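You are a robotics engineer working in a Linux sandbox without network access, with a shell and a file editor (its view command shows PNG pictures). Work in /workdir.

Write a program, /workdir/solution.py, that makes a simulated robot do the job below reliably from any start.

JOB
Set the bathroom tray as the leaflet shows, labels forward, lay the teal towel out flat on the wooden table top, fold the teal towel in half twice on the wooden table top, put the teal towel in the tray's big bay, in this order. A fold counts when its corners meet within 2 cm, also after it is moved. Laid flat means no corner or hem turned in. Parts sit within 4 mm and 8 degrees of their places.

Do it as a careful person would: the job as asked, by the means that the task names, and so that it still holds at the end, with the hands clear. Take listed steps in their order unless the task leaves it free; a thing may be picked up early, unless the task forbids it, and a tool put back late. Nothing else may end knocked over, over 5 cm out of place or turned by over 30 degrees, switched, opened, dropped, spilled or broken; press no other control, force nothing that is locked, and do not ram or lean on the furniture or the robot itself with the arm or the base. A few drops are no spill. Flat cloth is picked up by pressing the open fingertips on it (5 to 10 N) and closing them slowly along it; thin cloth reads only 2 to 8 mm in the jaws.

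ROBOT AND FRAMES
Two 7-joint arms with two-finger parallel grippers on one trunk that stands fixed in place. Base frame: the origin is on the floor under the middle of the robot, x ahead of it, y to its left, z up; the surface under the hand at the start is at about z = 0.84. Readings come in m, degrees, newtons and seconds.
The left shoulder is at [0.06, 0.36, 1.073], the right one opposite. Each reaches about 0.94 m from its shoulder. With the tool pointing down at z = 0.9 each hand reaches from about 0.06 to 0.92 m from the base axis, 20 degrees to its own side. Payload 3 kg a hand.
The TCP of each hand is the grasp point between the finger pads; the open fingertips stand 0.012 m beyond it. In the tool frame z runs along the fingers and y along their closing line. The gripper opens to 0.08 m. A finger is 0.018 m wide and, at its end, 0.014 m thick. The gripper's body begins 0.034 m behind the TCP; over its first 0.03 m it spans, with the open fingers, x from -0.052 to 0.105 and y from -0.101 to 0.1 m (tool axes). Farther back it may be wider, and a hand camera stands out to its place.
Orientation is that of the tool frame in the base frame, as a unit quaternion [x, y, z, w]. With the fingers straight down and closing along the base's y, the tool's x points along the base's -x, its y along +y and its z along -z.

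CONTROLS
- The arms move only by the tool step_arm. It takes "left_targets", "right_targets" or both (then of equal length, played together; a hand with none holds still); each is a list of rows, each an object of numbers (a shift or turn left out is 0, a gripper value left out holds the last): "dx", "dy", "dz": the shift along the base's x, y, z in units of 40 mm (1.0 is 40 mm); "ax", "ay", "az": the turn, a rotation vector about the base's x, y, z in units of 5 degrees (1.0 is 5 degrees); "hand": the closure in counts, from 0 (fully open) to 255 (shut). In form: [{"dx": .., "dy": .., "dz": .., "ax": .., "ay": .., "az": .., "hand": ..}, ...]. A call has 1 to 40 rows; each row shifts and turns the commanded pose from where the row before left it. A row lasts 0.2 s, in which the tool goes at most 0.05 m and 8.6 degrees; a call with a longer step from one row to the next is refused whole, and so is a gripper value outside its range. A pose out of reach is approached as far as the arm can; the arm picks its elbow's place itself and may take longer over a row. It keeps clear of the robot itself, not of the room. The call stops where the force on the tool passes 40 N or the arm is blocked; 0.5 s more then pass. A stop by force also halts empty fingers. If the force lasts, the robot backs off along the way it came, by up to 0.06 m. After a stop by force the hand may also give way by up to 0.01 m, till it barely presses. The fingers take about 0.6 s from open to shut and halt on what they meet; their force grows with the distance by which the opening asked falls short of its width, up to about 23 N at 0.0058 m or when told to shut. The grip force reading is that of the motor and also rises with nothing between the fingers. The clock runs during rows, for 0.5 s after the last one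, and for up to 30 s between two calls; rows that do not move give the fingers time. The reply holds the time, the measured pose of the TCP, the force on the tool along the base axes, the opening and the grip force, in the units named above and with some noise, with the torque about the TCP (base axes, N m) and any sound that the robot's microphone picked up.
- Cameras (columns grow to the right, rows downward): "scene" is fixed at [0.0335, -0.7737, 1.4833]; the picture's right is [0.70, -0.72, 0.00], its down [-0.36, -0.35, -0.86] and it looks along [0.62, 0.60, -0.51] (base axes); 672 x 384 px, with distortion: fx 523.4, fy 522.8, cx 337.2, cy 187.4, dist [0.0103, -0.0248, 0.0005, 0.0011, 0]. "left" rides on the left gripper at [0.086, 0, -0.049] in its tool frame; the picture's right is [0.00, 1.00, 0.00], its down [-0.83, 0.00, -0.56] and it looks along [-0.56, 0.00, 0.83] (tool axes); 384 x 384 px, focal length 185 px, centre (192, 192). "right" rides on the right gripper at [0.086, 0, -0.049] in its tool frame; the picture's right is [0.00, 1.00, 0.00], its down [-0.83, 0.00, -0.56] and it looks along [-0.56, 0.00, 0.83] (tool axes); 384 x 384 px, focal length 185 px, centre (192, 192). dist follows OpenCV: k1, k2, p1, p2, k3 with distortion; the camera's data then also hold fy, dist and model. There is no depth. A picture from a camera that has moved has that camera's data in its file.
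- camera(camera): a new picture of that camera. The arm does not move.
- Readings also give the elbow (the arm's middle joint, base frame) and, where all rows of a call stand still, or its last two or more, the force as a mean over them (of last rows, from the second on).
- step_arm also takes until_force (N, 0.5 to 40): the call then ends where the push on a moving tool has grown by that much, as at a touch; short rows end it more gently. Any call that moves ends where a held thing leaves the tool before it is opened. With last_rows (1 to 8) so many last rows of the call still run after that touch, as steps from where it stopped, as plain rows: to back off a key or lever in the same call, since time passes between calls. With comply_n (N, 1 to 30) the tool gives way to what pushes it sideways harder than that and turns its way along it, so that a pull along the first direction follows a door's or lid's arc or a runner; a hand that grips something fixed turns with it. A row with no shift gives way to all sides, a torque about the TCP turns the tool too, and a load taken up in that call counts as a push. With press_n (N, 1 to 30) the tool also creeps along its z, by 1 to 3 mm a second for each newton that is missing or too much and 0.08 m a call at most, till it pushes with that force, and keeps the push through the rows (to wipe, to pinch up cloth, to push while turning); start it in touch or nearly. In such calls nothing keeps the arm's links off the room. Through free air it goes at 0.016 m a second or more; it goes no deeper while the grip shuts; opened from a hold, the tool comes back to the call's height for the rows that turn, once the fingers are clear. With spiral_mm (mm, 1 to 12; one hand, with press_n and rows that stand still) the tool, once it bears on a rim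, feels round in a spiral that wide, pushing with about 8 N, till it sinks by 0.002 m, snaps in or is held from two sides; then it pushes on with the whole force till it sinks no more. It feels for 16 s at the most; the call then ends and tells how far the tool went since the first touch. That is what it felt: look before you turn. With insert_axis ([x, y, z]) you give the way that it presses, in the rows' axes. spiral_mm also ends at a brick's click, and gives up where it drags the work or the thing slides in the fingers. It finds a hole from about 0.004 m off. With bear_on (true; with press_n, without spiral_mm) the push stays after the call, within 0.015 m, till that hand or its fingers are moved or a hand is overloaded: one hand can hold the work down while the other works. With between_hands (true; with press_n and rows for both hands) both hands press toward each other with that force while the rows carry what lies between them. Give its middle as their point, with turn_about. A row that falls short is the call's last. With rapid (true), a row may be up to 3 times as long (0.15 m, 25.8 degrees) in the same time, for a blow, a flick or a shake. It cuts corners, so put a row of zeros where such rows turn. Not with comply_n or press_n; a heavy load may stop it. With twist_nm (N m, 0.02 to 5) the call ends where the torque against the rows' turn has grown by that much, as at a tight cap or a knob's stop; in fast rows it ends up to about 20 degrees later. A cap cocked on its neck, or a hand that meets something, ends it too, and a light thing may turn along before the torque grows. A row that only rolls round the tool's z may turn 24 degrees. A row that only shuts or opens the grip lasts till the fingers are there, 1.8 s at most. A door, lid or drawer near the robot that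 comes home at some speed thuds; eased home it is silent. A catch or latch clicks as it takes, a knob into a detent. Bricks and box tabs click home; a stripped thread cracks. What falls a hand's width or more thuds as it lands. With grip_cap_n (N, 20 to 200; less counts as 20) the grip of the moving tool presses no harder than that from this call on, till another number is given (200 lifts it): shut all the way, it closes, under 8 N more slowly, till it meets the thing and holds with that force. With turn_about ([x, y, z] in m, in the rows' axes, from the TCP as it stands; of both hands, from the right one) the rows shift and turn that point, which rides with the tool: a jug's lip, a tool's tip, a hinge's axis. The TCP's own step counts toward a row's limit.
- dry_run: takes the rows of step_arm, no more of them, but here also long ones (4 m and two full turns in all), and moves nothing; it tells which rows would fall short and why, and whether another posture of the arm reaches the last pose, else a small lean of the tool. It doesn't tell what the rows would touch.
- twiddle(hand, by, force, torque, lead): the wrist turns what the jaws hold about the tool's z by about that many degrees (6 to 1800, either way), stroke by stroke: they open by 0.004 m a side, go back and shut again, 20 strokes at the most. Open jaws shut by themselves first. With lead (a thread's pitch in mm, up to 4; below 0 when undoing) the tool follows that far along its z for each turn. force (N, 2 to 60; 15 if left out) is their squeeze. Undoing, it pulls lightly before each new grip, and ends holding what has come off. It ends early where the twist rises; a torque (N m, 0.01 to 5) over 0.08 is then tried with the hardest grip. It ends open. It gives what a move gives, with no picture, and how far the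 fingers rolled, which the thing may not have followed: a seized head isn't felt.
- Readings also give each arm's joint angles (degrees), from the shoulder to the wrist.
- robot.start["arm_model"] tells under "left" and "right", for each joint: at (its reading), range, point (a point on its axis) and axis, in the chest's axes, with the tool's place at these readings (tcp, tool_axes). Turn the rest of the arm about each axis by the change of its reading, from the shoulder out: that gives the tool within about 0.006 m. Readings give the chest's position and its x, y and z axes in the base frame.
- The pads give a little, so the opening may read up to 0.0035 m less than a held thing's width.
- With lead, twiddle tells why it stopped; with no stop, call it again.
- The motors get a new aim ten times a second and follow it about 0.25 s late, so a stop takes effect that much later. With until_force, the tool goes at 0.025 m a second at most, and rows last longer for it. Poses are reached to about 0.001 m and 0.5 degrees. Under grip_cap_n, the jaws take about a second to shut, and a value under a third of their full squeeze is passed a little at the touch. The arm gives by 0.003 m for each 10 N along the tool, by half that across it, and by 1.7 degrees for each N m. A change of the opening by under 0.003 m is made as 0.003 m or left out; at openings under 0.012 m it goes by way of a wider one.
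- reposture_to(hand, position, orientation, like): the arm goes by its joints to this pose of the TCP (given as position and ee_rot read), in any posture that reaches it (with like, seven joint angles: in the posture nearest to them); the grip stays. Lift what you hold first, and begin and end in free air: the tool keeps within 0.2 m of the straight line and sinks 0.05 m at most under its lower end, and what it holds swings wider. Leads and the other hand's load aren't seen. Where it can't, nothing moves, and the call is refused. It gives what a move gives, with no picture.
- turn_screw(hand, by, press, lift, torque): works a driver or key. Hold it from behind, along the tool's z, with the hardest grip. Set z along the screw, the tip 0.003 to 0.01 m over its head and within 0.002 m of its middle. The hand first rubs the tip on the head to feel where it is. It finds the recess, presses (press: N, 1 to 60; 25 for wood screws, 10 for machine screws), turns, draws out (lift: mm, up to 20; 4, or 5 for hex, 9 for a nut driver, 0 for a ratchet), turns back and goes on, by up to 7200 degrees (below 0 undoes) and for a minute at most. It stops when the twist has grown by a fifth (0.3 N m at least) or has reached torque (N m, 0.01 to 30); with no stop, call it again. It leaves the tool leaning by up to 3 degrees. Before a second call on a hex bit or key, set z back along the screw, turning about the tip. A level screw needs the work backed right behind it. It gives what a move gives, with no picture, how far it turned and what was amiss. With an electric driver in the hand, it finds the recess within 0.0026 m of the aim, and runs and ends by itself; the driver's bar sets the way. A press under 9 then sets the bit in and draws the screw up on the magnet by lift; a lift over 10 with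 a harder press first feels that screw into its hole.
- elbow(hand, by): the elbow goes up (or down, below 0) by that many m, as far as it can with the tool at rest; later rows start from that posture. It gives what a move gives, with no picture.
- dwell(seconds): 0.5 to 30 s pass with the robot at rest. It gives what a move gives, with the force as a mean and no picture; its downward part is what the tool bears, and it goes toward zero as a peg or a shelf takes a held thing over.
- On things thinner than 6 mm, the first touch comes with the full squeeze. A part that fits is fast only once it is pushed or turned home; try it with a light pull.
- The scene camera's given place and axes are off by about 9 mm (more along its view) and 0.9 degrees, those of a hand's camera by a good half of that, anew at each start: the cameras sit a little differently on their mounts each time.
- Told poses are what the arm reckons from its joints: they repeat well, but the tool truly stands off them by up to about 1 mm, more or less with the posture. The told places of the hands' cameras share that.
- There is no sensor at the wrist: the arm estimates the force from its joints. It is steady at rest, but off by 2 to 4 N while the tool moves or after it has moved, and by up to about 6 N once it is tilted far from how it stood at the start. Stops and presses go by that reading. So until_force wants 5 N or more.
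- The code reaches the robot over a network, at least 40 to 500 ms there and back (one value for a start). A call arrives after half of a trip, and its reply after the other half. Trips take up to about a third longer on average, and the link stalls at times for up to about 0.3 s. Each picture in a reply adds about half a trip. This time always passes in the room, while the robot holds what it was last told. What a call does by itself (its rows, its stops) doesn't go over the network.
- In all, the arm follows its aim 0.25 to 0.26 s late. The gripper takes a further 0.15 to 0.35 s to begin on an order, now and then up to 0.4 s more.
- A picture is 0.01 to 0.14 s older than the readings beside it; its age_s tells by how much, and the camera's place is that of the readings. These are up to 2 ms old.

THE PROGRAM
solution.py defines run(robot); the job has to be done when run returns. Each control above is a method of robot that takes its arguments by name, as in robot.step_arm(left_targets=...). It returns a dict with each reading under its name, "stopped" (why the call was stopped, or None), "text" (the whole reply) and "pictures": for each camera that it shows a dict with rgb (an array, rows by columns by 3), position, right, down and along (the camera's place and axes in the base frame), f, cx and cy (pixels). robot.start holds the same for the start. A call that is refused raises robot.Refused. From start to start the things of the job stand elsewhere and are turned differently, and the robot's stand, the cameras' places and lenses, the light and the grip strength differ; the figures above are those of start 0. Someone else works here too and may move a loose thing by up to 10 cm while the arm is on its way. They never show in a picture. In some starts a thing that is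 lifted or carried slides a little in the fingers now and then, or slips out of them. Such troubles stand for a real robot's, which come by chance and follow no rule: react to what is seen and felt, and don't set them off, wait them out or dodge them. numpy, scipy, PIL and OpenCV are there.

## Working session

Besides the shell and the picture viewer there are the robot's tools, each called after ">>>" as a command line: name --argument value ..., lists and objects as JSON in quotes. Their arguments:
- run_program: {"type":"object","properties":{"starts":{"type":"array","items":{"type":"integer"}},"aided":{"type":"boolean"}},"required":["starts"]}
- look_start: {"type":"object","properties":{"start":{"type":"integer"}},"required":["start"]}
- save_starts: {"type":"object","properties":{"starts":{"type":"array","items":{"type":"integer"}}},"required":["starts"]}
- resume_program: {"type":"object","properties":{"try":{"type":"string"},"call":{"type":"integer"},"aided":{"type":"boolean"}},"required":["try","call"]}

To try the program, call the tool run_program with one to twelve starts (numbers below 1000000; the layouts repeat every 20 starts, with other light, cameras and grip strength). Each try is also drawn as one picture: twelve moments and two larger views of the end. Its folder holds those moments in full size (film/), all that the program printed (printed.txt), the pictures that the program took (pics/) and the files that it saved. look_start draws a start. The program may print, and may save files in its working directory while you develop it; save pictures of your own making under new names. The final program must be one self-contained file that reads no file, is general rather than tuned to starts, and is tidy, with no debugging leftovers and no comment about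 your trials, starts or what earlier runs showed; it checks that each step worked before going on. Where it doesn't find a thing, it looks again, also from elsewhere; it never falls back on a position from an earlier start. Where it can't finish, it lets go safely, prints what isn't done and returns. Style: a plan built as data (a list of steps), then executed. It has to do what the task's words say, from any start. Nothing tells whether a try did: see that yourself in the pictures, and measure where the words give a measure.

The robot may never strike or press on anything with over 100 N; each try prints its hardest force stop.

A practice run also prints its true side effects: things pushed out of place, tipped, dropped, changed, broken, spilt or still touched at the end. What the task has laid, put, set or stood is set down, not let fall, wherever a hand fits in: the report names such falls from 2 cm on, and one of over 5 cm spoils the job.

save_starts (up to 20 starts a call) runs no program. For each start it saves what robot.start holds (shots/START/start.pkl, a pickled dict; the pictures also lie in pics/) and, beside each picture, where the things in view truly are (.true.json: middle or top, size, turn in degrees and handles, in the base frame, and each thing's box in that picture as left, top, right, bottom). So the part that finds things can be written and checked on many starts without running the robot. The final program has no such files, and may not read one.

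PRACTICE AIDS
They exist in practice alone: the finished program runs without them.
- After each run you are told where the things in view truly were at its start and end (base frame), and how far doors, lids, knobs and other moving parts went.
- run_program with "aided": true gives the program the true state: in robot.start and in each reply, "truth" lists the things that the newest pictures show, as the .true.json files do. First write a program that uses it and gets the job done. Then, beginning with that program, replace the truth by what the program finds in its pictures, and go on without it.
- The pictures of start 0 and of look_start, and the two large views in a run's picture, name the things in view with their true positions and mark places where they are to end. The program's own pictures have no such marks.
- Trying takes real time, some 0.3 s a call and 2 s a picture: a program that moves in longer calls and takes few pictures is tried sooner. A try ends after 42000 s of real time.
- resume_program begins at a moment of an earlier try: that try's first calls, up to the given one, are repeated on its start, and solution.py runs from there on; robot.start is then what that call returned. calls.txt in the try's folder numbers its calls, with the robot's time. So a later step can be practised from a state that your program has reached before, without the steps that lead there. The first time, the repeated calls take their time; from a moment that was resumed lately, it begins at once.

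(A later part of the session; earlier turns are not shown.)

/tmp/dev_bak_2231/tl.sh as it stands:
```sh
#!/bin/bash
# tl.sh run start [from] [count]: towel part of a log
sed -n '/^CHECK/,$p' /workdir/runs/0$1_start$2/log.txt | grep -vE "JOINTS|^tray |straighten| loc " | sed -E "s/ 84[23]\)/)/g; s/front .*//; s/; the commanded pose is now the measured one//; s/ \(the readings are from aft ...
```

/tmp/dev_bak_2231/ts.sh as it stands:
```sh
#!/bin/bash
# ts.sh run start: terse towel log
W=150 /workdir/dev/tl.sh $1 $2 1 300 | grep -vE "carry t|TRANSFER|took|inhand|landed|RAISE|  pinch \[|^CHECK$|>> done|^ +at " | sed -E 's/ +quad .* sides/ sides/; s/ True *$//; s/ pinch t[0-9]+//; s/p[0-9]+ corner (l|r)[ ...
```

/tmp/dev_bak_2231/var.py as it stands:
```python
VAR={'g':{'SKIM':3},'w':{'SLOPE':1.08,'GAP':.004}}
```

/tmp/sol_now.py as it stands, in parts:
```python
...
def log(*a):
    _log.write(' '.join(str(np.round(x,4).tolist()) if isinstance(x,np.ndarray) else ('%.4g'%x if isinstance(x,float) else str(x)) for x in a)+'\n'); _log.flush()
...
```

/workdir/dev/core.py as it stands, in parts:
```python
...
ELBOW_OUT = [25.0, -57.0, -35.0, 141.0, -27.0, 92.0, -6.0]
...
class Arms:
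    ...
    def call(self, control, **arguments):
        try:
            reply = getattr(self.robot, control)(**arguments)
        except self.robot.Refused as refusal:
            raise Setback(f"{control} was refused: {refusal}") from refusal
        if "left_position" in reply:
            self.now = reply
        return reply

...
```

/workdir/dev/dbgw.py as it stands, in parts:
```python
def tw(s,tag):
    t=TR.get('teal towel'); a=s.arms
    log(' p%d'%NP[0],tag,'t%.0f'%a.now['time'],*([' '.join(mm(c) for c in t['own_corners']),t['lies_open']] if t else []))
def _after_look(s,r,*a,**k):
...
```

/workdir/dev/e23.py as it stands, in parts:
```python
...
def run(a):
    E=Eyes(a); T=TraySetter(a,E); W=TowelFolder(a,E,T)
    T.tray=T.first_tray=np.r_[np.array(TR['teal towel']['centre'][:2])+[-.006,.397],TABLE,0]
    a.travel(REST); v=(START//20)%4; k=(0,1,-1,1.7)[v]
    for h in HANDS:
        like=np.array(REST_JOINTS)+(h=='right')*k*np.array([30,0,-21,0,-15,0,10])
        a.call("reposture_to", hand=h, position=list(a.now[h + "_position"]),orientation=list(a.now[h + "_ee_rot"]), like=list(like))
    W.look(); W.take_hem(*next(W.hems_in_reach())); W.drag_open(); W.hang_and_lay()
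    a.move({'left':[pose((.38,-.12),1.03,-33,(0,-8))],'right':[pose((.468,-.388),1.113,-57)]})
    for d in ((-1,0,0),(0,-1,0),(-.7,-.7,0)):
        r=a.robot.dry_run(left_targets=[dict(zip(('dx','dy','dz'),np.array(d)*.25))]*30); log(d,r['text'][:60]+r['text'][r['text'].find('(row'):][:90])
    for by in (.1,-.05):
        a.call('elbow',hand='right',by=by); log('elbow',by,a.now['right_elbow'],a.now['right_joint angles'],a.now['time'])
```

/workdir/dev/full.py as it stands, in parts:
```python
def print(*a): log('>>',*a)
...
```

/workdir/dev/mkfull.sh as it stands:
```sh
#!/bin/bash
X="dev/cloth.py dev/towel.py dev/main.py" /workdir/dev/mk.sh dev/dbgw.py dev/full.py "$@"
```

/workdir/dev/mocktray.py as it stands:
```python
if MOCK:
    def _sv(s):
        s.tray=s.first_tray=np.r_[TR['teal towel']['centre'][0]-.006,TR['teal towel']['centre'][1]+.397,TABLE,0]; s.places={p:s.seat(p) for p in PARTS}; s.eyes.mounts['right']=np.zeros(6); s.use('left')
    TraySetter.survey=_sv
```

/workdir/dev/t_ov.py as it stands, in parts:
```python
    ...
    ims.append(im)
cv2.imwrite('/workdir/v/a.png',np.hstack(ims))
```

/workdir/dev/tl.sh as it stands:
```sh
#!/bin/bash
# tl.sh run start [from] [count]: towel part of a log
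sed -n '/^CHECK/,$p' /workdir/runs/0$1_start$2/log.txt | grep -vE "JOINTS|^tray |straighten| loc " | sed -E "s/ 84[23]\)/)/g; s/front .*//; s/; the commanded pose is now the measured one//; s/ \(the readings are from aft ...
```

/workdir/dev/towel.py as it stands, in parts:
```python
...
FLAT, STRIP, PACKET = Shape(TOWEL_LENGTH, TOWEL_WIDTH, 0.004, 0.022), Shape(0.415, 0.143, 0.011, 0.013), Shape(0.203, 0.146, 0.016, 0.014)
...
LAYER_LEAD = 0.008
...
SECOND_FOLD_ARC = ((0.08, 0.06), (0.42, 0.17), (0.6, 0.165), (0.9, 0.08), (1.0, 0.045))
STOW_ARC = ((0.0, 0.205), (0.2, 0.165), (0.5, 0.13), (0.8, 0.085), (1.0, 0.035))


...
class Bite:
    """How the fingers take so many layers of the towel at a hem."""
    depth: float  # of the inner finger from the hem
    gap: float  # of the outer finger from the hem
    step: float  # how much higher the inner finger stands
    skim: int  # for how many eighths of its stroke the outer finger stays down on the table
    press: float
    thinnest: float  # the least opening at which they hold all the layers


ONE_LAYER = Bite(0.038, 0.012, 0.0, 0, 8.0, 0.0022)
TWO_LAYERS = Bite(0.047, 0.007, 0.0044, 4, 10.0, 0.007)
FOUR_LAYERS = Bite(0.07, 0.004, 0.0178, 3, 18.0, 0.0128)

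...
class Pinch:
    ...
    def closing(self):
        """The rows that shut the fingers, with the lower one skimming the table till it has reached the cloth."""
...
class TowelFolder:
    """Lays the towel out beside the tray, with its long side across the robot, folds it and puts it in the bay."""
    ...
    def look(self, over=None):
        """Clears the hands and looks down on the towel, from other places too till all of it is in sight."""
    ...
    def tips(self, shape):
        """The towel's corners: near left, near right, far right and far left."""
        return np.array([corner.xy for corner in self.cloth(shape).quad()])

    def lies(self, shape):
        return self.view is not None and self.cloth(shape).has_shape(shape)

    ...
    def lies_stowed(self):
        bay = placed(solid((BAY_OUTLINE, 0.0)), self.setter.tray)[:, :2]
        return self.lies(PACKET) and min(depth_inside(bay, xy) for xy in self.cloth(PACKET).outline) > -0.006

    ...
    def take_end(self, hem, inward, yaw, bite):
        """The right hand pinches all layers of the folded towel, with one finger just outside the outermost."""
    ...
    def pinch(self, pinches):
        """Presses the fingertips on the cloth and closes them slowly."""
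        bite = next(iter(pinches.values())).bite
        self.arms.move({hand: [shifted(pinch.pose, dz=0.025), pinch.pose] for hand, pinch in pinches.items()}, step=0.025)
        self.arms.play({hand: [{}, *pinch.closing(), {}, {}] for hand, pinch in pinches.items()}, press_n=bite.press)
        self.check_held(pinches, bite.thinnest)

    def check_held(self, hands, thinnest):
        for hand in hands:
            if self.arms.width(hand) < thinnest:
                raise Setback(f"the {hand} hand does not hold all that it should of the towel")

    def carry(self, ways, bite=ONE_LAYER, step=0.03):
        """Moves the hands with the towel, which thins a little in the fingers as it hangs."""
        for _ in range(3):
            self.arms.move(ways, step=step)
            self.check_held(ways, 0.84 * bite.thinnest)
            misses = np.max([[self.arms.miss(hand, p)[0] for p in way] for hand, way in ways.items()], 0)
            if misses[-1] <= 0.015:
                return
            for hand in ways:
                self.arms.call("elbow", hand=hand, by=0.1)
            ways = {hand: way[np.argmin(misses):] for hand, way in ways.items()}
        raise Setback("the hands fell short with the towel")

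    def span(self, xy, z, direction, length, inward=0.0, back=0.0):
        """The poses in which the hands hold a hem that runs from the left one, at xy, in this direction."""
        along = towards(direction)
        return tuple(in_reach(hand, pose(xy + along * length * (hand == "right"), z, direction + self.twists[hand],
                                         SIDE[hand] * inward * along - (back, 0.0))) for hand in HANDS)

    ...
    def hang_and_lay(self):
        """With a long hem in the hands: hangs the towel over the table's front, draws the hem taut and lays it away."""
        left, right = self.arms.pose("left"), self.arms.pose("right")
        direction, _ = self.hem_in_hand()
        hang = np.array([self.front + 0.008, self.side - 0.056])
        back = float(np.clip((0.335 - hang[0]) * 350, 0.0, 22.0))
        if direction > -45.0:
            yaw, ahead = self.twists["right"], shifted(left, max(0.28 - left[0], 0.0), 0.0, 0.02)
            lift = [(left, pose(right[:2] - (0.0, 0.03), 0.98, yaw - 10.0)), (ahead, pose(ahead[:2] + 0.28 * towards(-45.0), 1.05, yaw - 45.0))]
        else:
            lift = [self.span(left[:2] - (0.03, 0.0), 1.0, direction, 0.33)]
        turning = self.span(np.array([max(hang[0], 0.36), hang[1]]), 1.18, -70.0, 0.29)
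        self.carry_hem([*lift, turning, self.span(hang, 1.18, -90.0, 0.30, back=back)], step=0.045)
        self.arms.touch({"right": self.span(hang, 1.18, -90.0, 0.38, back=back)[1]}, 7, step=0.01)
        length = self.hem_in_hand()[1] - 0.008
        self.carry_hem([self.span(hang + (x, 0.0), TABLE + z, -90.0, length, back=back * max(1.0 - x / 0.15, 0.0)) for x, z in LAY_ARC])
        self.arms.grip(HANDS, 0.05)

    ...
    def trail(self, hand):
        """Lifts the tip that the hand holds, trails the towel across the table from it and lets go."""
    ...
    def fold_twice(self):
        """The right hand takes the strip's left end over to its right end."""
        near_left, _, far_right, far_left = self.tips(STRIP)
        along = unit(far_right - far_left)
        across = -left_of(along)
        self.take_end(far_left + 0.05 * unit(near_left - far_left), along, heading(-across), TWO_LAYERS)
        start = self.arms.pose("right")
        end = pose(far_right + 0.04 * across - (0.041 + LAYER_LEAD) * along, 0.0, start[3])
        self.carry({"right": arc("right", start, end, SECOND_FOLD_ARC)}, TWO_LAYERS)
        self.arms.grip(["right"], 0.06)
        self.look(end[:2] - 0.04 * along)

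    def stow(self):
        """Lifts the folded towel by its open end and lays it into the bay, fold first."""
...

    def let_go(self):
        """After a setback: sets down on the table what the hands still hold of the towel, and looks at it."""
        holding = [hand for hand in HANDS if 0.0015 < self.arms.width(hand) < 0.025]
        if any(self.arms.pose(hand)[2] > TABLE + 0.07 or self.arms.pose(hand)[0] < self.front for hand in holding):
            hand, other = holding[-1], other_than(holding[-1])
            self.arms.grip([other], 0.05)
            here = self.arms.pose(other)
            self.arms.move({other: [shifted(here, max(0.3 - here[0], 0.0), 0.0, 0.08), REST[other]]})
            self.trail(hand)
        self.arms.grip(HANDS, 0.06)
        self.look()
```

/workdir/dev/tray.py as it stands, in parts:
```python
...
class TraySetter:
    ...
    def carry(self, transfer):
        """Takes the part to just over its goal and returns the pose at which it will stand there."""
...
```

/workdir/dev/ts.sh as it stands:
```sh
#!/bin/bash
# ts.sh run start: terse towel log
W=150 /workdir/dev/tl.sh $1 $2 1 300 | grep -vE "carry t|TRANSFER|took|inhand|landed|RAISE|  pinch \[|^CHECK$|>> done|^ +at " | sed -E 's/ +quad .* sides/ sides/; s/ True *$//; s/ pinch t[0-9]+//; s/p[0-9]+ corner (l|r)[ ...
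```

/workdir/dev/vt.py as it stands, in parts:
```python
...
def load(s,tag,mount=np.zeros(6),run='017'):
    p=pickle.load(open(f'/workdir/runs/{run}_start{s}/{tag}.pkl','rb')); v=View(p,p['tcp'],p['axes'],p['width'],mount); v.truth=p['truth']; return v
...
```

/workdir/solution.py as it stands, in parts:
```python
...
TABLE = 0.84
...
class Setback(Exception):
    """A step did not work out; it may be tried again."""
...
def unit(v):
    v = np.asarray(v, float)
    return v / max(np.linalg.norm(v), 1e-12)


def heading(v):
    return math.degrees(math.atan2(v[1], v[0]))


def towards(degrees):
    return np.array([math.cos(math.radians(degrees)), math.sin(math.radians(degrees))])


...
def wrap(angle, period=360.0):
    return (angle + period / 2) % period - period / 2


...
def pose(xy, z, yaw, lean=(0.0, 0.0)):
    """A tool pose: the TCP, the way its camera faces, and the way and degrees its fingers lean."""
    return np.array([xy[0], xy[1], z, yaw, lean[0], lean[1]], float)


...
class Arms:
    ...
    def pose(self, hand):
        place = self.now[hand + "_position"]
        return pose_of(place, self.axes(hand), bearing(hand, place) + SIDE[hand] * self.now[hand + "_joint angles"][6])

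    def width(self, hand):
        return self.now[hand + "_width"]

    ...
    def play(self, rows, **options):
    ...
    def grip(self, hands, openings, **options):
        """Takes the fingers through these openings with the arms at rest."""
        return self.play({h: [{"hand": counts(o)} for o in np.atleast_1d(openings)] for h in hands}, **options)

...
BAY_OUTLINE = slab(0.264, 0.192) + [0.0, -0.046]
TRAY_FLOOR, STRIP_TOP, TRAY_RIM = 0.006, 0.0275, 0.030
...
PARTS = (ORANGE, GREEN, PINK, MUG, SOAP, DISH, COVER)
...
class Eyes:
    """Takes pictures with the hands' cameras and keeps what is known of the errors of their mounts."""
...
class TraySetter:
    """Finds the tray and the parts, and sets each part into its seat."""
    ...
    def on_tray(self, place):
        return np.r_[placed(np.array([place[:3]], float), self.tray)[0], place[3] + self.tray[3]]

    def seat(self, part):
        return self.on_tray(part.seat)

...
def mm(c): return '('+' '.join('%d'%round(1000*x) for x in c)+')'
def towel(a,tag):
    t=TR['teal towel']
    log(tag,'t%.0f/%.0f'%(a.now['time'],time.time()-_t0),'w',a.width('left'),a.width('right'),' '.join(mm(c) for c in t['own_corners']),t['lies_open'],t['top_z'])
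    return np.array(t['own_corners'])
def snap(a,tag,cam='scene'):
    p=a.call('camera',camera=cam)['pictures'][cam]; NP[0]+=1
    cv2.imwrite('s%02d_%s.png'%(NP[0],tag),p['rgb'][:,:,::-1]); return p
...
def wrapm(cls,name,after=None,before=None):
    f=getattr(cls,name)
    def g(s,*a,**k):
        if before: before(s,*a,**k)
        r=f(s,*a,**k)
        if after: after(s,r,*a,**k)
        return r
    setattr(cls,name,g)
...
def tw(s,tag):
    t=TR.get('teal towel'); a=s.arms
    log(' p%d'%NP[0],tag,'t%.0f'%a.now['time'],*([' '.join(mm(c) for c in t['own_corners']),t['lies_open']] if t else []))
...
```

```bash
cd /workdir; for s in 628 621 636 627; do echo "== $s"; grep -E "setback|NOTE|NOT FOUND|ASKEW|CHECK|END" runs/037_start$s/log.txt | sed '/^CHECK/q' | cut -c1-140; dev/ts.sh 37 $s; done
```

```text
== 628
CHECK t366/1807 (1 0 0) 3 (0 0 0) 0 (1 1 0) 0 (0 1 0) (-1 1 0) 0 (2 1 0) 0 (1 0 1)
CHECK t366/1807 (1 0 0) 3 (0 0 0) 0 (1 1 0) 0 (0 1 0) (-1 1 0) 0 (2 1 0) 0 (1 0 1)| p47 look t368 (541 -248) (467 -322) (289 -302) (469 -499) 0.35| sides (198 203 113 266) bow 58 area 388| p48 tip (-1 -1) true(-1 2)| p49 tip (2 -2) true(2 -1)| held 0.0076 0.0043
DRAG_OPEN r (-9 12) 0.6 true(1 0)| p51 tip (1 -1) true(2 -1)| held 0.0048
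HANG_AND_LAY NOTE ['left hand : row 14 (row 14: the arm would meet the other arm; short by 0.014 m and 3.0 degrees)'] w 0.0049 0.0043| NOTE ['left hand : row 1'] w 0.0049 0.0043| NOTE ['right hand : row 1'] w 0.0049 0.0043| stretch True 0.3612| p52 look t428 (298 -521) (597 -521) (595 -118) (325 -106) 0.97| sides (415 295 409 272) bow 24 area 1160| p53 tip (0 1) true(0 0)| p54 tip (-3 -1) true(1 0)| held 0.0048 0.0041
HANG_AND_LAY NOTE ["right hand : row 2 (row 2: the arm would meet the robot's body; short by 0.034 m and 2.0 degrees)"] w 0.0048 0.0039| NOTE ['left hand : row 1'] w 0.0048 0.0039| NOTE ['right hand : row 1'] w 0.0048 0.0039| NOTE ["right hand : row 1 (row 1: the arm would meet the robot's body; short by 0.036 m and 2.0 degrees)"] w 0.0048 0.0039| NOTE ['left hand : row 1'] w 0.0048 0.0039| NOTE ['right hand : row 1'] w 0.0048 0.0039| NOTE ["right hand : row 1 (row 1: the arm would meet the robot's body; short by 0.037 m and 2.0 degrees)"] w 0.0048 0.0039| NOTE ['left hand : row 1'] w 0.0048 0.0039| NOTE ['right hand : row 1'] w 0.0048 0.0039|!! the hands fell short with the towel
LET_GOTRAIL| p56 look t468 (394 -576 855) (365 -343) (520 -114) (407 -267) 0.51| sides (345 92 473 161) bow 54 area 579| p57 tip (1 -1) true(0 1)| p58 tip (3 -3) true(8 -5)| held 0.0043 0.0045
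HANG_AND_LAY stretch False 0.3806| p59 look t500 (606 -547 849) (352 -408 845) (588 -120) (377 -258) 0.52| sides (171 290 435 251) bow 70 area 583| p60 tip (-3 0) true(0 -1)| p61 tip (-10 8) true(-1 5)| held 0.0043 0.0076
DRAG_OPEN r (24 -39) 0.5 true(1 -1)| p63 tip (0 0) true(1 -1)| held 0.0043
HANG_AND_LAY NOTE ['left hand : row 13 (row 13: the arm would meet the other arm; short by 0.015 m and 4.0 degrees)'] w 0.0042 0.0042| NOTE ['left hand : row 1'] w 0.0042 0.0042| stretch True 0.3662| p64 look t563 (302 -111) (593 -116) (594 -525) (303 -524 857) 0.99| sides (414 295 411 287) bow 9 area 1200
FOLD_ONCE p65 tip (-2 2) true(1 -1)| p66 tip (2 2) true(-1 -2)| held 0.007 0.0048| p67 look t582 (594 -125 850) (591 -115) (601 -526) (600 -534 847) 0.52| sides (415 142 414 144) bow 6 area 587
FOLD_TWICE p68 hem (543 -119) shift -3| held 0.0077| p69 look t598 (614 -533 852) (612 -521 865) (601 -527) (600 -536 848) 0.27| sides (202 153 208 142) bow 4 area 304
STOW p70 hem (572 -534) shift -6| held 0.0167| p71 look t624 (546 91 859) (541 88 868) (544 85 849) (551 81 852) 0.26| sides (153 204 154 187) bow 7 area 315|!! it did not come out right
LET_GO p74 look t631 (546 91 859) (541 88 868) (544 85 849) (551 81 852) 0.26| sides (153 203 156 189) bow 7 area 314
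TOW!! no corner of the towel can be taken
LET_GO p77 look t637 (546 91 859) (541 88 868) (544 85 849) (551 81 852) 0.26| sides (150 204 155 189) bow 8 area 314
TOW!! no corner of the towel can be taken
LET_GO p80 look t644 (546 91 859) (541 88 868) (544 85 849) (551 81 852) 0.26| sides (153 203 157 188) bow 8 area 314|>> not done: lay the towel flat, fold the towel once, fold the towel again, put the towel in the bay|END real 4986|
== 621
   NOTE ['stopped in row 4 (left hand): the held thing left the tool; the commanded pose is now the measured one'] w 0 0.0799
>> setback: set the orange bottle: stopped in row 4 (left hand): the held thing left the tool; the commanded pose is now the measured one
 p21 loc orange bottle NOT FOUND
 p28 loc orange bottle NOT FOUND
 p33 loc orange bottle NOT FOUND
   NOTE ['stopped in row 4 (left hand): the held thing left the tool; the commanded pose is now the measured one'] w 0 0.0799
>> setback: set the green bottle: stopped in row 4 (left hand): the held thing left the tool; the commanded pose is now the measured one
CHECK t445/2098 (-2 2 0) 3 (-3 1 0) 1 (-1 1 0) -1 (-2 2 0) (-2 1 0) -0 (0 2 0) -0 (-2 1 1)
CHECK t445/2098 (-2 2 0) 3 (-3 1 0) 1 (-1 1 0) -1 (-2 2 0) (-2 1 0) -0 (0 2 0) -0 (-2 1 1)| p65 look t446 (541 -298) (467 -372) (289 -352) (469 -549) 0.35| sides (200 204 114 267) bow 58 area 393| p66 tip (1 1) true(-2 2)| p67 tip (2 0) true(0 -1)| held 0.0046 0.004
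DRAG_OPEN r (-35 18) 1.0 true(7 21)| p69 tip (13 -4) true(20 17)| held 0.0043
HANG_AND_LAY stretch True 0.3633| p70 look t501 (300 -582) (596 -582) (596 -173) (301 -171) 0.99| sides (412 295 411 296) bow 9 area 1215
FOLD_ONCE p71 tip (1 0) true(-2 0)| p72 tip (2 2) true(1 1)| held 0.0043 0.0043| p73 look t520 (599 -587 855) (598 -583) (593 -171) (594 -180 853) 0.51| sides (418 147 413 149) bow 8 area 591
FOLD_TWICE p74 hem (544 -173) shift -2| held 0.0086| p75 look t535 (598 -590 849) (596 -586) (607 -576 861) (605 -589 854) 0.27| sides (201 155 206 146) bow 5 area 306
STOW p76 hem (536 -588) shift -7| held 0.0142| p77 look t558 (573 33 854) (586 24 849) (547 39 887) (571 36 859) 0.27| sides (156 206 153 199) bow 12 area 323|>> the job is done|END real 3469|
== 636
CHECK t312/1442 (-1 -1 0) 0 (1 1 0) -3 (0 1 0) -1 (-1 -1 0) (0 2 0) 0 (-1 1 0) -1 (0 0 1)
CHECK t312/1442 (-1 -1 0) 0 (1 1 0) -3 (0 1 0) -1 (-1 -1 0) (0 2 0) 0 (-1 1 0) -1 (0 0 1)| p41 look t314 (541 -348) (467 -422) (289 -402) (469 -599) 0.35| sides (198 201 114 265) bow 57 area 385| p42 tip (0 5) true(0 4)| p43 tip (1 -1) true(1 -2)| held 0.0045 0.0042
DRAG_OPEN r (-61 24) 1.4 true(-9 54)| p45 tip (12 -3) true(3 51)| held 0.0042
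HANG_AND_LAY stretch True 0.328| p46 look t385 (294 -610) (588 -609) (592 -215 844) (305 -194) 0.97| sides (414 290 388 288) bow 12 area 1170| p47 tip (2 4) true(2 -1)| p48 tip (0 -2) true(-2 -2)| held 0.0045 0.0042
HANG_AND_LAY stretch True 0.3658| p49 look t418 (299 -631) (594 -624 849) (595 -218) (303 -218) 1| sides (410 293 410 290) bow 9 area 1201
FOLD_ONCE p50 tip (1 3) true(-1 0)| p51 tip (-1 0) true(1 0)| held 0.0058 0.0058| p52 look t438 (597 -635 857) (592 -626 848) (591 -215) (592 -228 856) 0.51| sides (417 146 413 146) bow 7 area 584
FOLD_TWICE p53 hem (541 -221) shift -1| held 0.0122| p54 look t453 (597 -633 852) (592 -625 845) (610 -595 859) (602 -626 854) 0.28| sides (198 145 218 143) bow 16 area 319|!! it did not come out right
LET_GO p56 look t457 (597 -633 852) (592 -625 845) (610 -595 859) (602 -626 854) 0.28| sides (202 144 216 146) bow 18 area 319| NOTE ['left hand : row 12 (row 12: joint 3, 5 at its end (1 is at the shoulder); short by 0.022 m and 3.0 degrees)'] w 0.047 0.047|!! the left hand fell short of its goal
LET_GO p58 look t469 (597 -633 852) (592 -625 845) (610 -595 859) (602 -626 854) 0.28| sides (201 145 217 146) bow 17 area 319| NOTE ['stopped in row 15 (left hand): the force on the tool passed its limit at 40 N'] w 0.047 0.047|!! stopped in row 15 (left hand): the force on the tool passed its limit at 40 N
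LET_GO p60 look t488 (597 -633 852) (592 -625 845) (610 -595 859) (602 -626 854) 0.28| sides (202 144 216 145) bow 18 area 319
TOW held 0.0035
TRAIL p61 look t516 (550 -285) (524 -256) (444 -661 845) (425 -677) 0.52| sides (427 123 391 149) bow 24 area 597| p62 tip (0 -8) true(-112 25)| p63 tip (6 12) true(-124 48)| held 0.0061 0.0042
HANG_AND_LAY stretch True 0.3635| p64 look t554 (434 -252 852) (507 -220 847) (545 -621) (527 -644) 0.42| sides (399 98 415 150) bow 13 area 483| p65 tip (1 -1) true(1 0)| p66 tip (-2 0) true(0 -3)| held 0.0038 0|!! the right hand does not hold all that it should of the towel
LET_GO p69 look t581 (437 -250 854) (526 -216 850) (563 -621) (546 -642) 0.42| sides (402 101 399 159) bow 27 area 474|>> not done: lay the towel flat, fold the towel once, fold the towel again, put the towel in the bay|END real 4174|
== 627
>> setback: set the soap dish: the soap dish does not go into its place
   NOTE ['stopped in row 5 (right hand): the force on the tool passed its limit at 40 N (the readings are from after the stop); the commande
>> setback: set the soap dish: the soap dish does not go into its place
CHECK t523/2802 (1 2 0) 2 (-1 1 0) 1 (-1 1 0) -1 (0 1 0) (0 1 0) 0 (-1 1 0) -1 (0 0 1)
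CHECK t523/2802 (1 2 0) 2 (-1 1 0) 1 (-1 1 0) -1 (0 1 0) (0 1 0) 0 (-1 1 0) -1 (0 0 1)| p53 look t525 (641 -348) (567 -422) (389 -402) (569 -599) 0.35| sides (200 201 116 269) bow 59 area 381| p54 tip (0 2) true(-2 5)| p55 tip (2 0) true(0 2)| held 0.0048 0.0046
DRAG_OPEN r (20 -7) 0.6 true(0 2)| p57 tip (1 -1) true(1 1)| NOTE ['stopped in row 4 (right hand): the held thing left the tool'] w 0.0044 0.0111|!! stopped in row 4 (right hand): the held thing left the tool
LET_GOTRAIL| p59 look t584 (643 -481 844) (514 -668 876) (516 -271) (438 -384) 0.49| sides (449 244 242 149) bow 31 area 578| p60 tip (9 -1) true(0 -1)| p61 tip (2 1) true(-1 1)| held 0.0071 0.0046
DRAG_OPEN!! the towel was not found
LET_GOTRAIL| NOTE ['left hand : row 18 (row 18: the arm is stretched; short by 0.006 m and 1.0 degrees)'] w 0.005 0.05| p64 look t636 (503 -492) (647 -329) (525 -284) (598 -313) 0.25| sides (237 158 164 135) bow 38 area 265
TOW held 0.0061
TRAIL p65 look t662 (551 -304) (438 -463 845) (477 -639 848) (472 -532 853) 0.37| sides (372 123 320 43) bow 93 area 405| p66 tip (1 3) true(44 28)| p67 tip (1 1) true(2 2)| held 0.0063 0.0046
DRAG_OPEN r (-45 -63) 1.4 true(69 93)| p69 tip (7 -1) true(77 92)| held 0.0065
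HANG_AND_LAY stretch True 0.367| p70 look t727 (689 -203) (457 -268 844) (602 -648) (637 -507 847) 0.59| sides (400 101 398 254) bow 21 area 666| p71 tip (0 -1) true(-1 0)| p72 tip (0 0) true(0 2)| held 0.005 0.0073
HANG_AND_LAYTraceback (most recent call last):| File "solution.py", line 2106, in run| try: _run(robot)| ~~~~^^^^^^^| File "solution.py", line 1980, in run| undone = execute(make_plan(setter, TowelFolder(arms, eyes, setter)))| File "solution.py", line 1962, in execute| plan[index].do()| ~~~~~~~~~~~~~~^^| File "solution.py", line 1856, in lay_flat| self.hang_and_lay()| ~~~~~~~~~~~~~~~~~^^| File "solution.py", line 2046, in g| r=f(s,*a,**k)| File "solution.py", line 1820, in hang_and_lay| self.arms.touch({"right": self.span(hang, 1.18, -90.0, 0.38, back=back)[1]}, 7, step=0.01)| ~~~~~~~~~~~~~~~^^^^^^^^^^^^^^^^^^^^^^^^^^^^^^^^^^^^^^^^^^^^^^^^^^^^^^^^^^^^^^^^^^^^^^^^^^^| File "solution.py", line 2046, in g| r=f(s,*a,**k)| File "solution.py", line 198, in touch| return bool(self.move(paths, step=step, until_force=force)["stopped"])| ~~~~~~~~~^^^^^^^^^^^^^^^^^^^^^^^^^^^^^^^^^^^^^| File "solution.py", line 175, in move| return self.play(rows, **options)| ~~~~~~~~~^^^^^^^^^^^^^^^^^| File "solution.py", line 189, in play| reply = self.call("step_arm", **{h + "_targets": r[first:first + 40] for h, r in rows.items()}, **options)| File "solution.py", line 2100, in _limit| if time.time()-_t0>5400 and not MOCK: raise RuntimeError('real time is up')| ^^^^^^^^^^^^^^^^^^^^^^^^^^^^^^^^^^^^^|RuntimeError: real time is up||END real 5409|
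```

```bash
cd /workdir; cat > dev/tv.py <<'E'
"""tv.py half cols run:start:n,n[@x,y] ... -> v/a.png: top-down crops round the towel with the true corners"""
import sys,pickle,cv2,numpy as np
half=float(sys.argv[1]); N=440; ims=[]
for a in sys.argv[3:]:
    r,s,ns=a.split(':')
    for n in ns.split(','):
        import glob
        p=pickle.load(open(glob.glob('/workdir/runs/0%s_*start%s*/p%03d.pkl'%(r,s,int(n)))[0],'rb')); t=p['truth']['teal towel']; C=np.array(t['own_corners']); c=np.array(t['centre'][:2])
        from scipy.spatial.transform import Rotation as R
        A=np.array([p['right'],p['down'],p['along']]).T; o=np.array(p['position'])+A@p['mount'][:3]; A=A@R.from_rotvec(p['mount'][3:]).as_matrix()
        g=np.linspace(half,-half,N); P=np.stack([*np.meshgrid(c[0]+g,c[1]+g,indexing='ij'),np.full((N,N),.855)],-1); L=(P-o)@A; uv=np.float32(191.5+p['f']*L[...,:2]/L[...,2:])
        im=cv2.remap(p['rgb'][:,:,::-1].copy(),uv[...,0],uv[...,1],cv2.INTER_CUBIC); im=np.uint8(np.clip(im*1.25,0,255))
        for k,q in zip(('0','1','A','B'),C):
            q=o+(q-o)*(.855-o[2])/(q[2]-o[2]); u=tuple(int(x) for x in ((half-(q[:2]-c))/2/half*N)[::-1]); cv2.circle(im,u,2,(0,0,255),-1); cv2.putText(im,k,(u[0]+3,u[1]-3),0,.4,(0,0,255),1)
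        cv2.putText(im,'%s p%s'%(s,n),(3,12),0,.45,(0,255,255),1); ims.append(im)
c=int(sys.argv[2]); ims+=[0*ims[0]]*(-len(ims)%c); cv2.imwrite('/workdir/v/a.png',np.vstack([np.hstack(ims[i:i+c]) for i in range(0,len(ims),c)]))
E
python3 dev/tv.py 0.15 3 37:621:75,77 37:636:54 37:628:69,71 37:636:52
```

```text
(no output)
```

View /workdir/v/a.png

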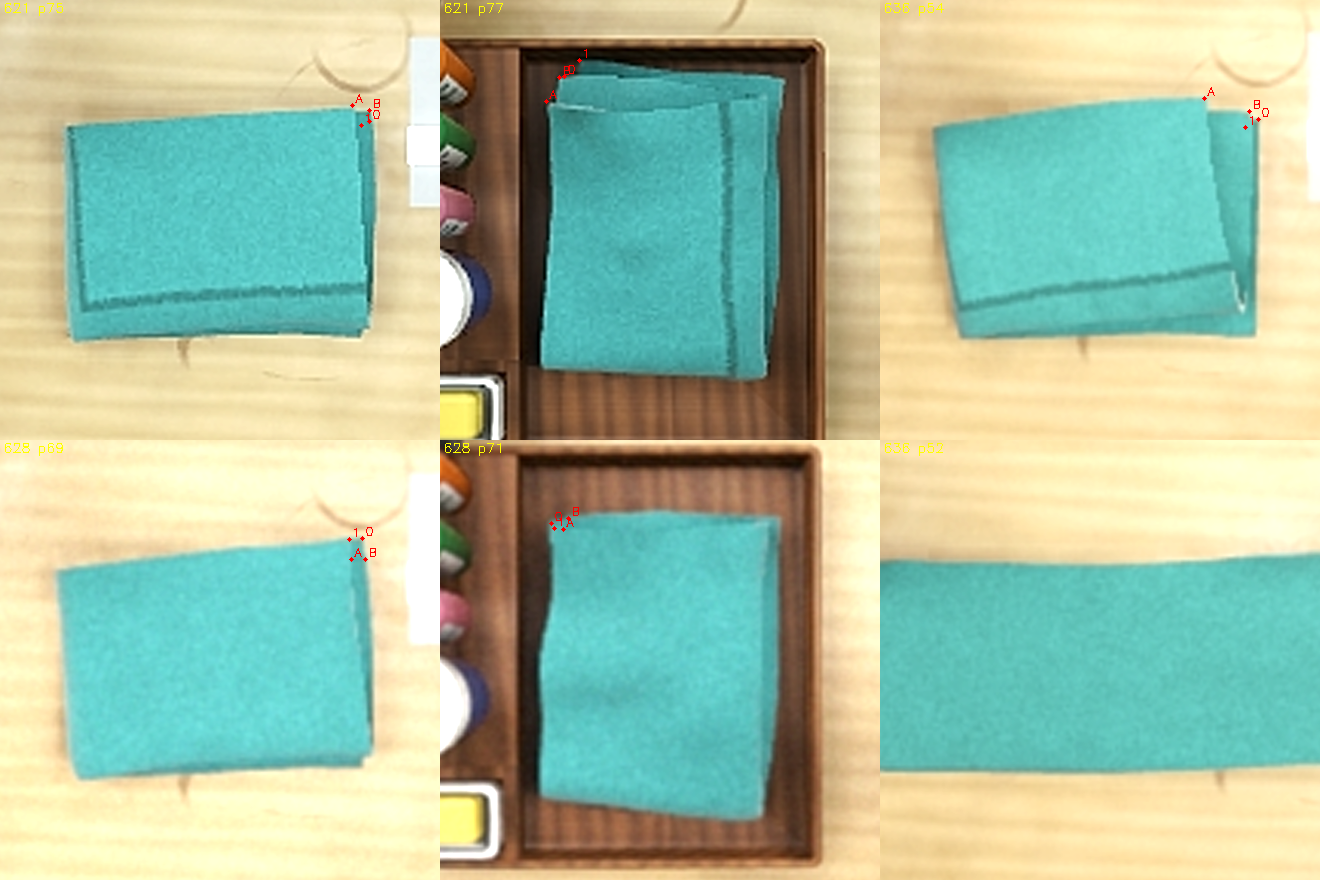

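```bash
cd /workdir
cat > dev/st.py <<'E'
import re,glob,sys,numpy as np
for f in sorted(sum([glob.glob('/workdir/runs/0%s*/log.txt'%a) for a in sys.argv[1:]],[])):
    st=None; last=None
    for l in open(f):
        if l.strip().isupper() and l[0]!=' ' and len(l.split())==1: st=l.strip(); ws=[]; hem=''
        elif l.startswith('  held'): ws.append(l.split()[1])
        elif ' hem ' in l: hem=l.split()[-1]
        elif ' look t' in l:
            C=[[int(x) for x in m.split()] for m in re.findall(r'\(([-\d ]+)\)',l)]
            if len(C)!=4: continue
            C=np.array([c+[843]*(3-len(c)) for c in C],float)
            if st in('FOLD_TWICE','STOW') and last is not None and ws:
                if st=='FOLD_TWICE':
                    L=np.argsort(-last[:,1]); a,b=sorted(L[:2],key=lambda k:last[k,2]); c,d=sorted(L[2:],key=lambda k:last[k,2]); O=[c,d,b,a]; pre='%3d %3d'%tuple((last[b]-last[a])[[1,0]]*[-1,1])
                def rel(C):
                    u=np.array([0,-1.]) if st=='FOLD_TWICE' or C is last else np.array([1.,0]); v=np.array([-u[1],u[0]]); D=C[O]-C[O[0]]
                    return 'u %3d %3d %3d v %3d %3d %3d z %2d'%(*(D[1:,:2]@u),*(D[1:,:2]@v),D[:,2].max())+' max %2d'%max(np.linalg.norm((p-q)[:2]) for p in C for q in C)
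                print(f.split('/')[-2][1:].replace('_start',':'),st[:4],ws[0],ws[-1],hem,'|',pre if st=='FOLD_TWICE' else '','|',rel(C))
            last=C; st=None
E
python3 dev/st.py 3 | sort -k2,2 -s
```

```text
Traceback (most recent call last):
  File "/workdir/dev/st.py", line 6, in <module>
    elif l.startswith('  held'): ws.append(l.split()[1])
                                 ^^
NameError: name 'ws' is not defined
```

```bash
cd /workdir; sed -i 's/st=None; last=None/st=None; last=None; ws=[]; hem=""/' dev/st.py; python3 dev/st.py 3 2>&1 | sort -k2,2 -s; cat dev/e22.py; for f in runs/03[34]*/log.txt; do echo $f; grep -vE "JOINTS|RAISE|pinch \[" $f | cut -c1-130 | head -12; done | head -50
```

```text
31:22 FOLD 0.0074 0.0072  |  15   8 | u  13   6  -4 v  -2 -11 -18 z 16 max 23
32:100 FOLD 0.0083 0.0077 -0 |  10   4 | u   5  10  -2 v  -1 -10 -11 z 20 max 14
32:116 FOLD 0.0088 0.007 -2 |  13   1 | u   9  13   0 v  -5 -12 -10 z 23 max 17
32:35 FOLD 0.0083 0.0073 -7 |  15  12 | u   8   6   2 v  -3  -9 -17 z 15 max 17
37:621 FOLD 0.0086 0.0076 -2 |   9   1 | u   4   3 -10 v   2   9  11 z 18 max 16
37:628 FOLD 0.0077 0.0069 -3 |  10   3 | u   9   6  -6 v  -1  13  11 z 22 max 19
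37:636 FOLD 0.0122 0.0118 -1 |  13   1 | u   8   1 -30 v   5  10  18 z 14 max 40
32:100 STOW 0.0147 0.0125 -5 |  | u  -5   8  -1 v  -1 -15 -17 z 17 max 19
37:621 STOW 0.0142 0.0125 -7 |  | u -13 -15 -39 v   9  12  15 z 38 max 41
37:628 STOW 0.0167 0.0134 -6 |  | u   7   2  -3 v  -4   6   3 z 19 max 12
exec(open('/workdir/dev/e21.py').read().split('def make_plan')[0].replace('T.places={p:tplace(p) for p in PARTS}',''))
def corners(a,tag):
    a.call('camera',camera='right'); t=TR['teal towel']; C=np.array(t['own_corners']); log(tag,' '.join(mm(c) for c in C),'w',a.width('right'),'z %.1f'%(1e3*(a.pose('right')[2]-TABLE)),np.array(a.now['right_ft_force']))
@guarded
def run(a):
    E,T,W=restore(a); log('CHECK'); W.front=T.tray[0]-.185; globals().update(VAR.get('g',{})); W.__dict__.update(VAR.get('w',{})); THINNEST[4]=0
    _on=T.on_tray; T.on_tray=lambda p: _on(p)-((0.0,0.31,0.006,0.0) if p[3]==180.0 else 0.0)
    W.view=E.look('right')
    wrapm(TowelFolder,'pinch',lambda s,r,*k: corners(a,'pinched'))
    n=[0]
    def after(s,r,*k,**kw):
        n[0]+=1
        if n[0]<=2: corners(a,"carried")
        if a.width("right")<.0115: raise StopIteration
    wrapm(TowelFolder,'carry',after)
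    try: W.stow()
    except StopIteration: pass
    log('END')
runs/033_start116/log.txt
CHECK
STOW
  p2 hem (529 -639) shift -8
  held 0.0109 pinch t124
pinched (571 -616 869) (576 -619 861) (566 -546 904) (567 -614 874) w 0.0109 z 21.9 [1.0, -6.5, 17.6]
  held 0.0101 carry t125
carried (573 -602 892) (585 -607 877) (573 -535 928) (569 -599 897) w 0.0101 z 48.1 [0.6, -0.5, 0.7]
  held 0.0098 carry t130
carried (389 -327 1093) (403 -305 938) (326 -337 1131) (385 -331 1106) w 0.0098 z 259.4 [-0.3, 1.7, -0.6]
  held 0.0098 carry t135
 p5 look t140 (566 -313 843) (399 -313 850) (565 -320 857) (579 -322 845) 0.26
    quad (373 -322) (371 -468) (565 -463) (578 -322) sides (146 194 141 204) bow 9 area 288 True front 0.270 side -0.190
runs/034_start116/log.txt
CHECK
STOW
  p2 hem (529 -640) shift -7
  held 0.014 pinch t123
pinched (585 -611 865) (578 -622 845) (573 -559 909) (578 -608 871) w 0.014 z 20.8 [1.1, -5.6, 17.2]
  held 0.0126 carry t124
carried (587 -590 887) (580 -605 877) (572 -543 934) (579 -590 892) w 0.0126 z 47.4 [-1.0, 0.9, -0.5]
  held 0.0119 carry t129
carried (389 -325 1098) (405 -329 1084) (328 -342 1137) (386 -331 1109) w 0.0119 z 259.6 [-0.3, 1.6, 0.2]
  held 0.0119 carry t133
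 p3 look t138 (586 -320 848) (572 -313 843) (563 -325 861) (580 -324 854) 0.25
    quad (376 -323) (376 -466) (566 -469) (582 -320) sides (144 190 150 207) bow 9 area 288 True front 0.270 side -0.190
```

```bash
cd /workdir; sed -n '/def fold_twice/,/def stow/p' runs/032_start116/solution.py; sed -n '/def take_end/,/def pinch/p' runs/032_start116/solution.py | head -14; grep -A5 FOLD_TWICE runs/032_start116/log.txt runs/037_start621/log.txt -h | cut -c1-150; grep -B3 FOLD_TWICE -h runs/032_start116/log.txt runs/037_start621/log.txt | grep -E "look|quad" | cut -c1-120;  grep -nE "FOLD|STOW|DRAG|HANG" runs/037_start621/log.txt; awk '$2>495' runs/037_start621/calls.txt | tr '\n' ';' | sed 's/step_arm//g; s/ s / /g'
```

```text
    def fold_twice(self):
        """The right hand takes the strip's left end over to its right end."""
        near_left, _, far_right, far_left = self.tips(STRIP)
        along = unit(far_right - far_left)
        across = -left_of(along)
        self.take_end(far_left + 0.05 * unit(near_left - far_left), along, heading(-across), 0.047, 2)
        start = self.arms.pose("right")
        end = pose(far_right + 0.05 * across - (0.041 + LAYER_LEAD) * along, 0.0, start[3])
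        self.carry({"right": arc("right", start, end, SECOND_FOLD_ARC)}, 2)
        self.arms.grip(["right"], 0.06)
        self.look(end[:2] - 0.04 * along)

    def stow(self):
    def take_end(self, hem, inward, yaw, bite, layers):
        """The right hand pinches all layers of the folded towel, with one finger just outside the outermost."""
        pinch = hem_pinch("right", hem, inward, yaw, bite, 0.007, layers + 0.25)
        self.hover({"right": pinch})
        shift = inward * self.close_look("right", hem, 0.03).hem_offset(hem, inward)
        pinch.pose[:2] += shift
        self.pinch({"right": pinch}, layers)
        return hem + shift

    def pinch(self, pinches, layers=1):
FOLD_TWICE
  p11 hem (540 -222) shift -2
  pinch [540, -239, 859, 0, 0, -6]
  held 0.0088 pinch t107
  held 0.007 carry t111
 p12 look t116 (590 -644 850) (595 -635 843) (585 -635 866) (583 -648 854) 0.27
--
FOLD_TWICE
  p74 hem (544 -173) shift -2
  pinch [544, -191, 858, 1, 0, -4]
  held 0.0086 pinch t526
  held 0.0076 carry t530
 p75 look t535 (598 -590 849) (596 -586 843) (607 -576 861) (605 -589 854) 0.27
 p10 look t100 (589 -641 856) (596 -631 843) (588 -217 843) (589 -230 856) 0.51
    quad (445 -222) (450 -635) (590 -641) (590 -222) sides (412 141 419 144) bow 4 area 574 True front 0.272 side -0.190
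 p73 look t520 (599 -587 855) (598 -583 843) (593 -171 843) (594 -180 853) 0.51
    quad (444 -167) (451 -584) (598 -589) (593 -177) sides (418 147 413 149) bow 8 area 591 True front 0.272 side -0.139
152:DRAG_OPEN
160:HANG_AND_LAY
167:FOLD_ONCE
176:FOLD_TWICE
184:STOW
273 495.3 ;274 496.9 ;275 498.3 ;276 501.2 ;277 501.3 camera;278 505.3 ;279 505.4 camera;280 505.6 camera;281 507.0 ;282 509.8 ;283 513.5 ;284 515.1 ;285 516.5 ;286 519.7 ;287 519.8 camera;288 522.2 ;289 522.3 camera;290 523.6 ;291 526.4 ;292 530.5 ;293 532.1 ;294 533.5 ;295 535.0 ;296 535.1 camera;297 537.5 ;298 537.6 camera;299 538.9 ;300 542.2 ;301 543.3 ;302 548.7 ;303 552.5 ;304 554.3 ;305 555.7 ;306 557.5 ;307 557.6 camera;308 560.2 ;309 561.9 reposture_to;
```

```bash
cd /workdir
python3 - <<'E'
def sub(f,a,b,n=1):
    s=open(f).read(); assert s.count(a)==n,(f,a,s.count(a)); open(f,'w').write(s.replace(a,b))
T='dev/towel.py'
sub(T,'''STOW_ARC = ((0.0, 0.205), (0.2, 0.165), (0.5, 0.13), (0.8, 0.085), (1.0, 0.035))
''','''# The ways with the folded towel: how far toward its open end, and how high.
LIFT_ARC = ((0.0, 0.05), (0.03, 0.11), (0.08, 0.17), (0.09, 0.24))
STOW_ARC = ((0.22, 0.24), (0.22, 0.175), (0.15, 0.165), (0.11, 0.14), (0.06, 0.09), (0.02, 0.045), (0.0, 0.033))
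''')
sub(T,'''    thinnest: float  # the least opening at which they hold all the layers
''','''    thinnest: float  # the least opening at which they hold all the layers
    thickest: float = 0.03  # the widest at which they hold no pleat besides
''')
sub(T,'TWO_LAYERS = Bite(0.047, 0.007, 0.0044, 4, 10.0, 0.007)','TWO_LAYERS = Bite(0.047, 0.007, 0.0044, 4, 10.0, 0.007, 0.01)')
sub(T,'FOUR_LAYERS = Bite(0.07, 0.004, 0.0178, 3, 18.0, 0.0128)','FOUR_LAYERS = Bite(0.062, 0.008, 0.0178, 3, 14.0, 0.0125)')
sub(T,'''        self.arms.play({hand: [{}, *pinch.closing(), {}, {}] for hand, pinch in pinches.items()}, press_n=bite.press)
        self.check_held(pinches, bite.thinnest)

    def check_held(self, hands, thinnest):
        for hand in hands:
            if self.arms.width(hand) < thinnest:
                raise Setback(f"the {hand} hand does not hold all that it should of the towel")
''','''        try:
            self.arms.play({hand: [{}, *pinch.closing(), {}, {}] for hand, pinch in pinches.items()}, press_n=bite.press)
        except Setback:
            # A pleat that slips between the closing fingers ends the call early.
            self.arms.grip(pinches, (0.0, 0.0))
        self.check_held(pinches, bite.thinnest, bite.thickest)

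    def check_held(self, hands, thinnest, thickest):
        for hand in hands:
            if not thinnest <= self.arms.width(hand) <= thickest:
                raise Setback(f"the {hand} hand does not hold the towel as it should")
''')
sub(T,'self.check_held(ways, 0.84 * bite.thinnest)','self.check_held(ways, 0.8 * bite.thinnest, bite.thickest)')
sub(T,'lift = [self.span(left[:2] - (0.03, 0.0), 1.0, direction, 0.33)]','lift = [self.span(np.array([max(left[0] - 0.03, 0.35), left[1]]), 1.0, max(direction, -90.0), 0.33)]')
sub(T,'end = pose(far_right + 0.04 * across - (0.041 + LAYER_LEAD) * along','end = pose(far_right + 0.047 * across - (0.039 + LAYER_LEAD) * along')
s=open(T).read(); a=s.index('    def stow(self):'); b=s.index('    def let_go(self):')
s=s[:a]+'''    def stow(self):
        """Lifts the folded towel by its folded end and draws it over the tray's rim into the bay, so that its corners trail."""
        near_left, near_right, far_right, far_left = self.tips(PACKET)
        inward = unit(near_right + far_right - near_left - far_left)
        self.take_end((near_left + far_left) / 2, inward, wrap(heading(inward) + 90.0) + 180.0, FOUR_LAYERS)
        start, bay = self.arms.pose("right"), self.setter.on_tray((*BAY_OUTLINE.mean(0), TRAY_FLOOR, 180.0))
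        end = bay[:2] - (PACKET.length / 2 - FOUR_LAYERS.depth) * towards(bay[3])
        lift = [pose(start[:2] + back * inward, TABLE + z, start[3]) for back, z in LIFT_ARC]
        lay = [pose(end + back * towards(bay[3]), bay[2] + z, bay[3] - 90.0) for back, z in STOW_ARC]
        self.carry({"right": lift[:1]}, FOUR_LAYERS)
        self.carry({"right": lift[1:] + lay[:1]}, FOUR_LAYERS)
        self.carry({"right": lay[1:]}, FOUR_LAYERS, step=0.015)
        self.arms.grip(["right"], 0.07)
        self.look(bay[:2])

'''+s[b:]
open(T,'w').write(s)
E
cat > dev/e24.py <<'E'
import re,glob,dataclasses
SRC=os.environ.get('SRC','/workdir/runs/037_start621/log.txt')
def restore(a):
    E=Eyes(a); T=TraySetter(a,E); W=TowelFolder(a,E,T); T.busy='right'
    for l in open(SRC):
        if l.startswith('tray '):
            h=l.split()[1]; t,m=[np.array(eval(x)) for x in re.findall(r'\[[^\]]*\]',l)]
            E.mounts[h]=m; T.tray=T.first_tray=t
        if ' front ' in l: W.front=float(l.split('front')[1].split()[0])
    T.places={p:T.seat(p) for p in PARTS}
    return E,T,W
def corners(a,tag,cam='scene'):
    snap(a,tag,cam); t=TR['teal towel']; C=np.array(t['own_corners']); log(tag,' '.join(mm(c) for c in C),'w',a.width('right'),'at',mm(a.pose('right')[:3]))
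@guarded
def run(a):
    E,T,W=restore(a); log('CHECK'); VAR=eval(open('/workdir/dev/var.py').read()); globals().update(VAR)
    W.view=E.look('right'); tw(W,'look')
    W.fold_twice(); log(W.lies(PACKET))
    if VAR.get('SNAP'):
        wrapm(TowelFolder,'pinch',lambda s,r,*k: corners(a,'pinched','right'))
        wrapm(TowelFolder,'carry',lambda s,r,*k,**kw: corners(a,'carried'))
    W.stow(); log(W.lies_stowed()); log('END')
E
echo "dict(SNAP=1)" > dev/var.py; dev/mkfull.sh dev/mocktray.py; for n in 7 16; do python3 dev/mock.py $n >/dev/null 2>/tmp/err; tail -3 /tmp/err; grep ">>" /tmp/m_start$n/log.txt | tail -2; grep -A4 STOW /tmp/m_start$n/log.txt | cut -c1-100; done; dev/mkfull.sh dev/e24.py; sed -i 's/5400/54000/' solution.py
```

```text
2118 solution.py
>> setback: lay the towel flat: the towel's corner is not where it should be
>> not done: lay the towel flat, fold the towel once, fold the towel again, put the towel in the bay
>> done: put the towel in the bay
>> the job is done
STOW
  p12 hem (518 -431) shift -3
  pinch [518, -453, 864, 180, 0, -12]
  held 0.014 pinch t78
  held 0.014 carry t79
2136 solution.py
```

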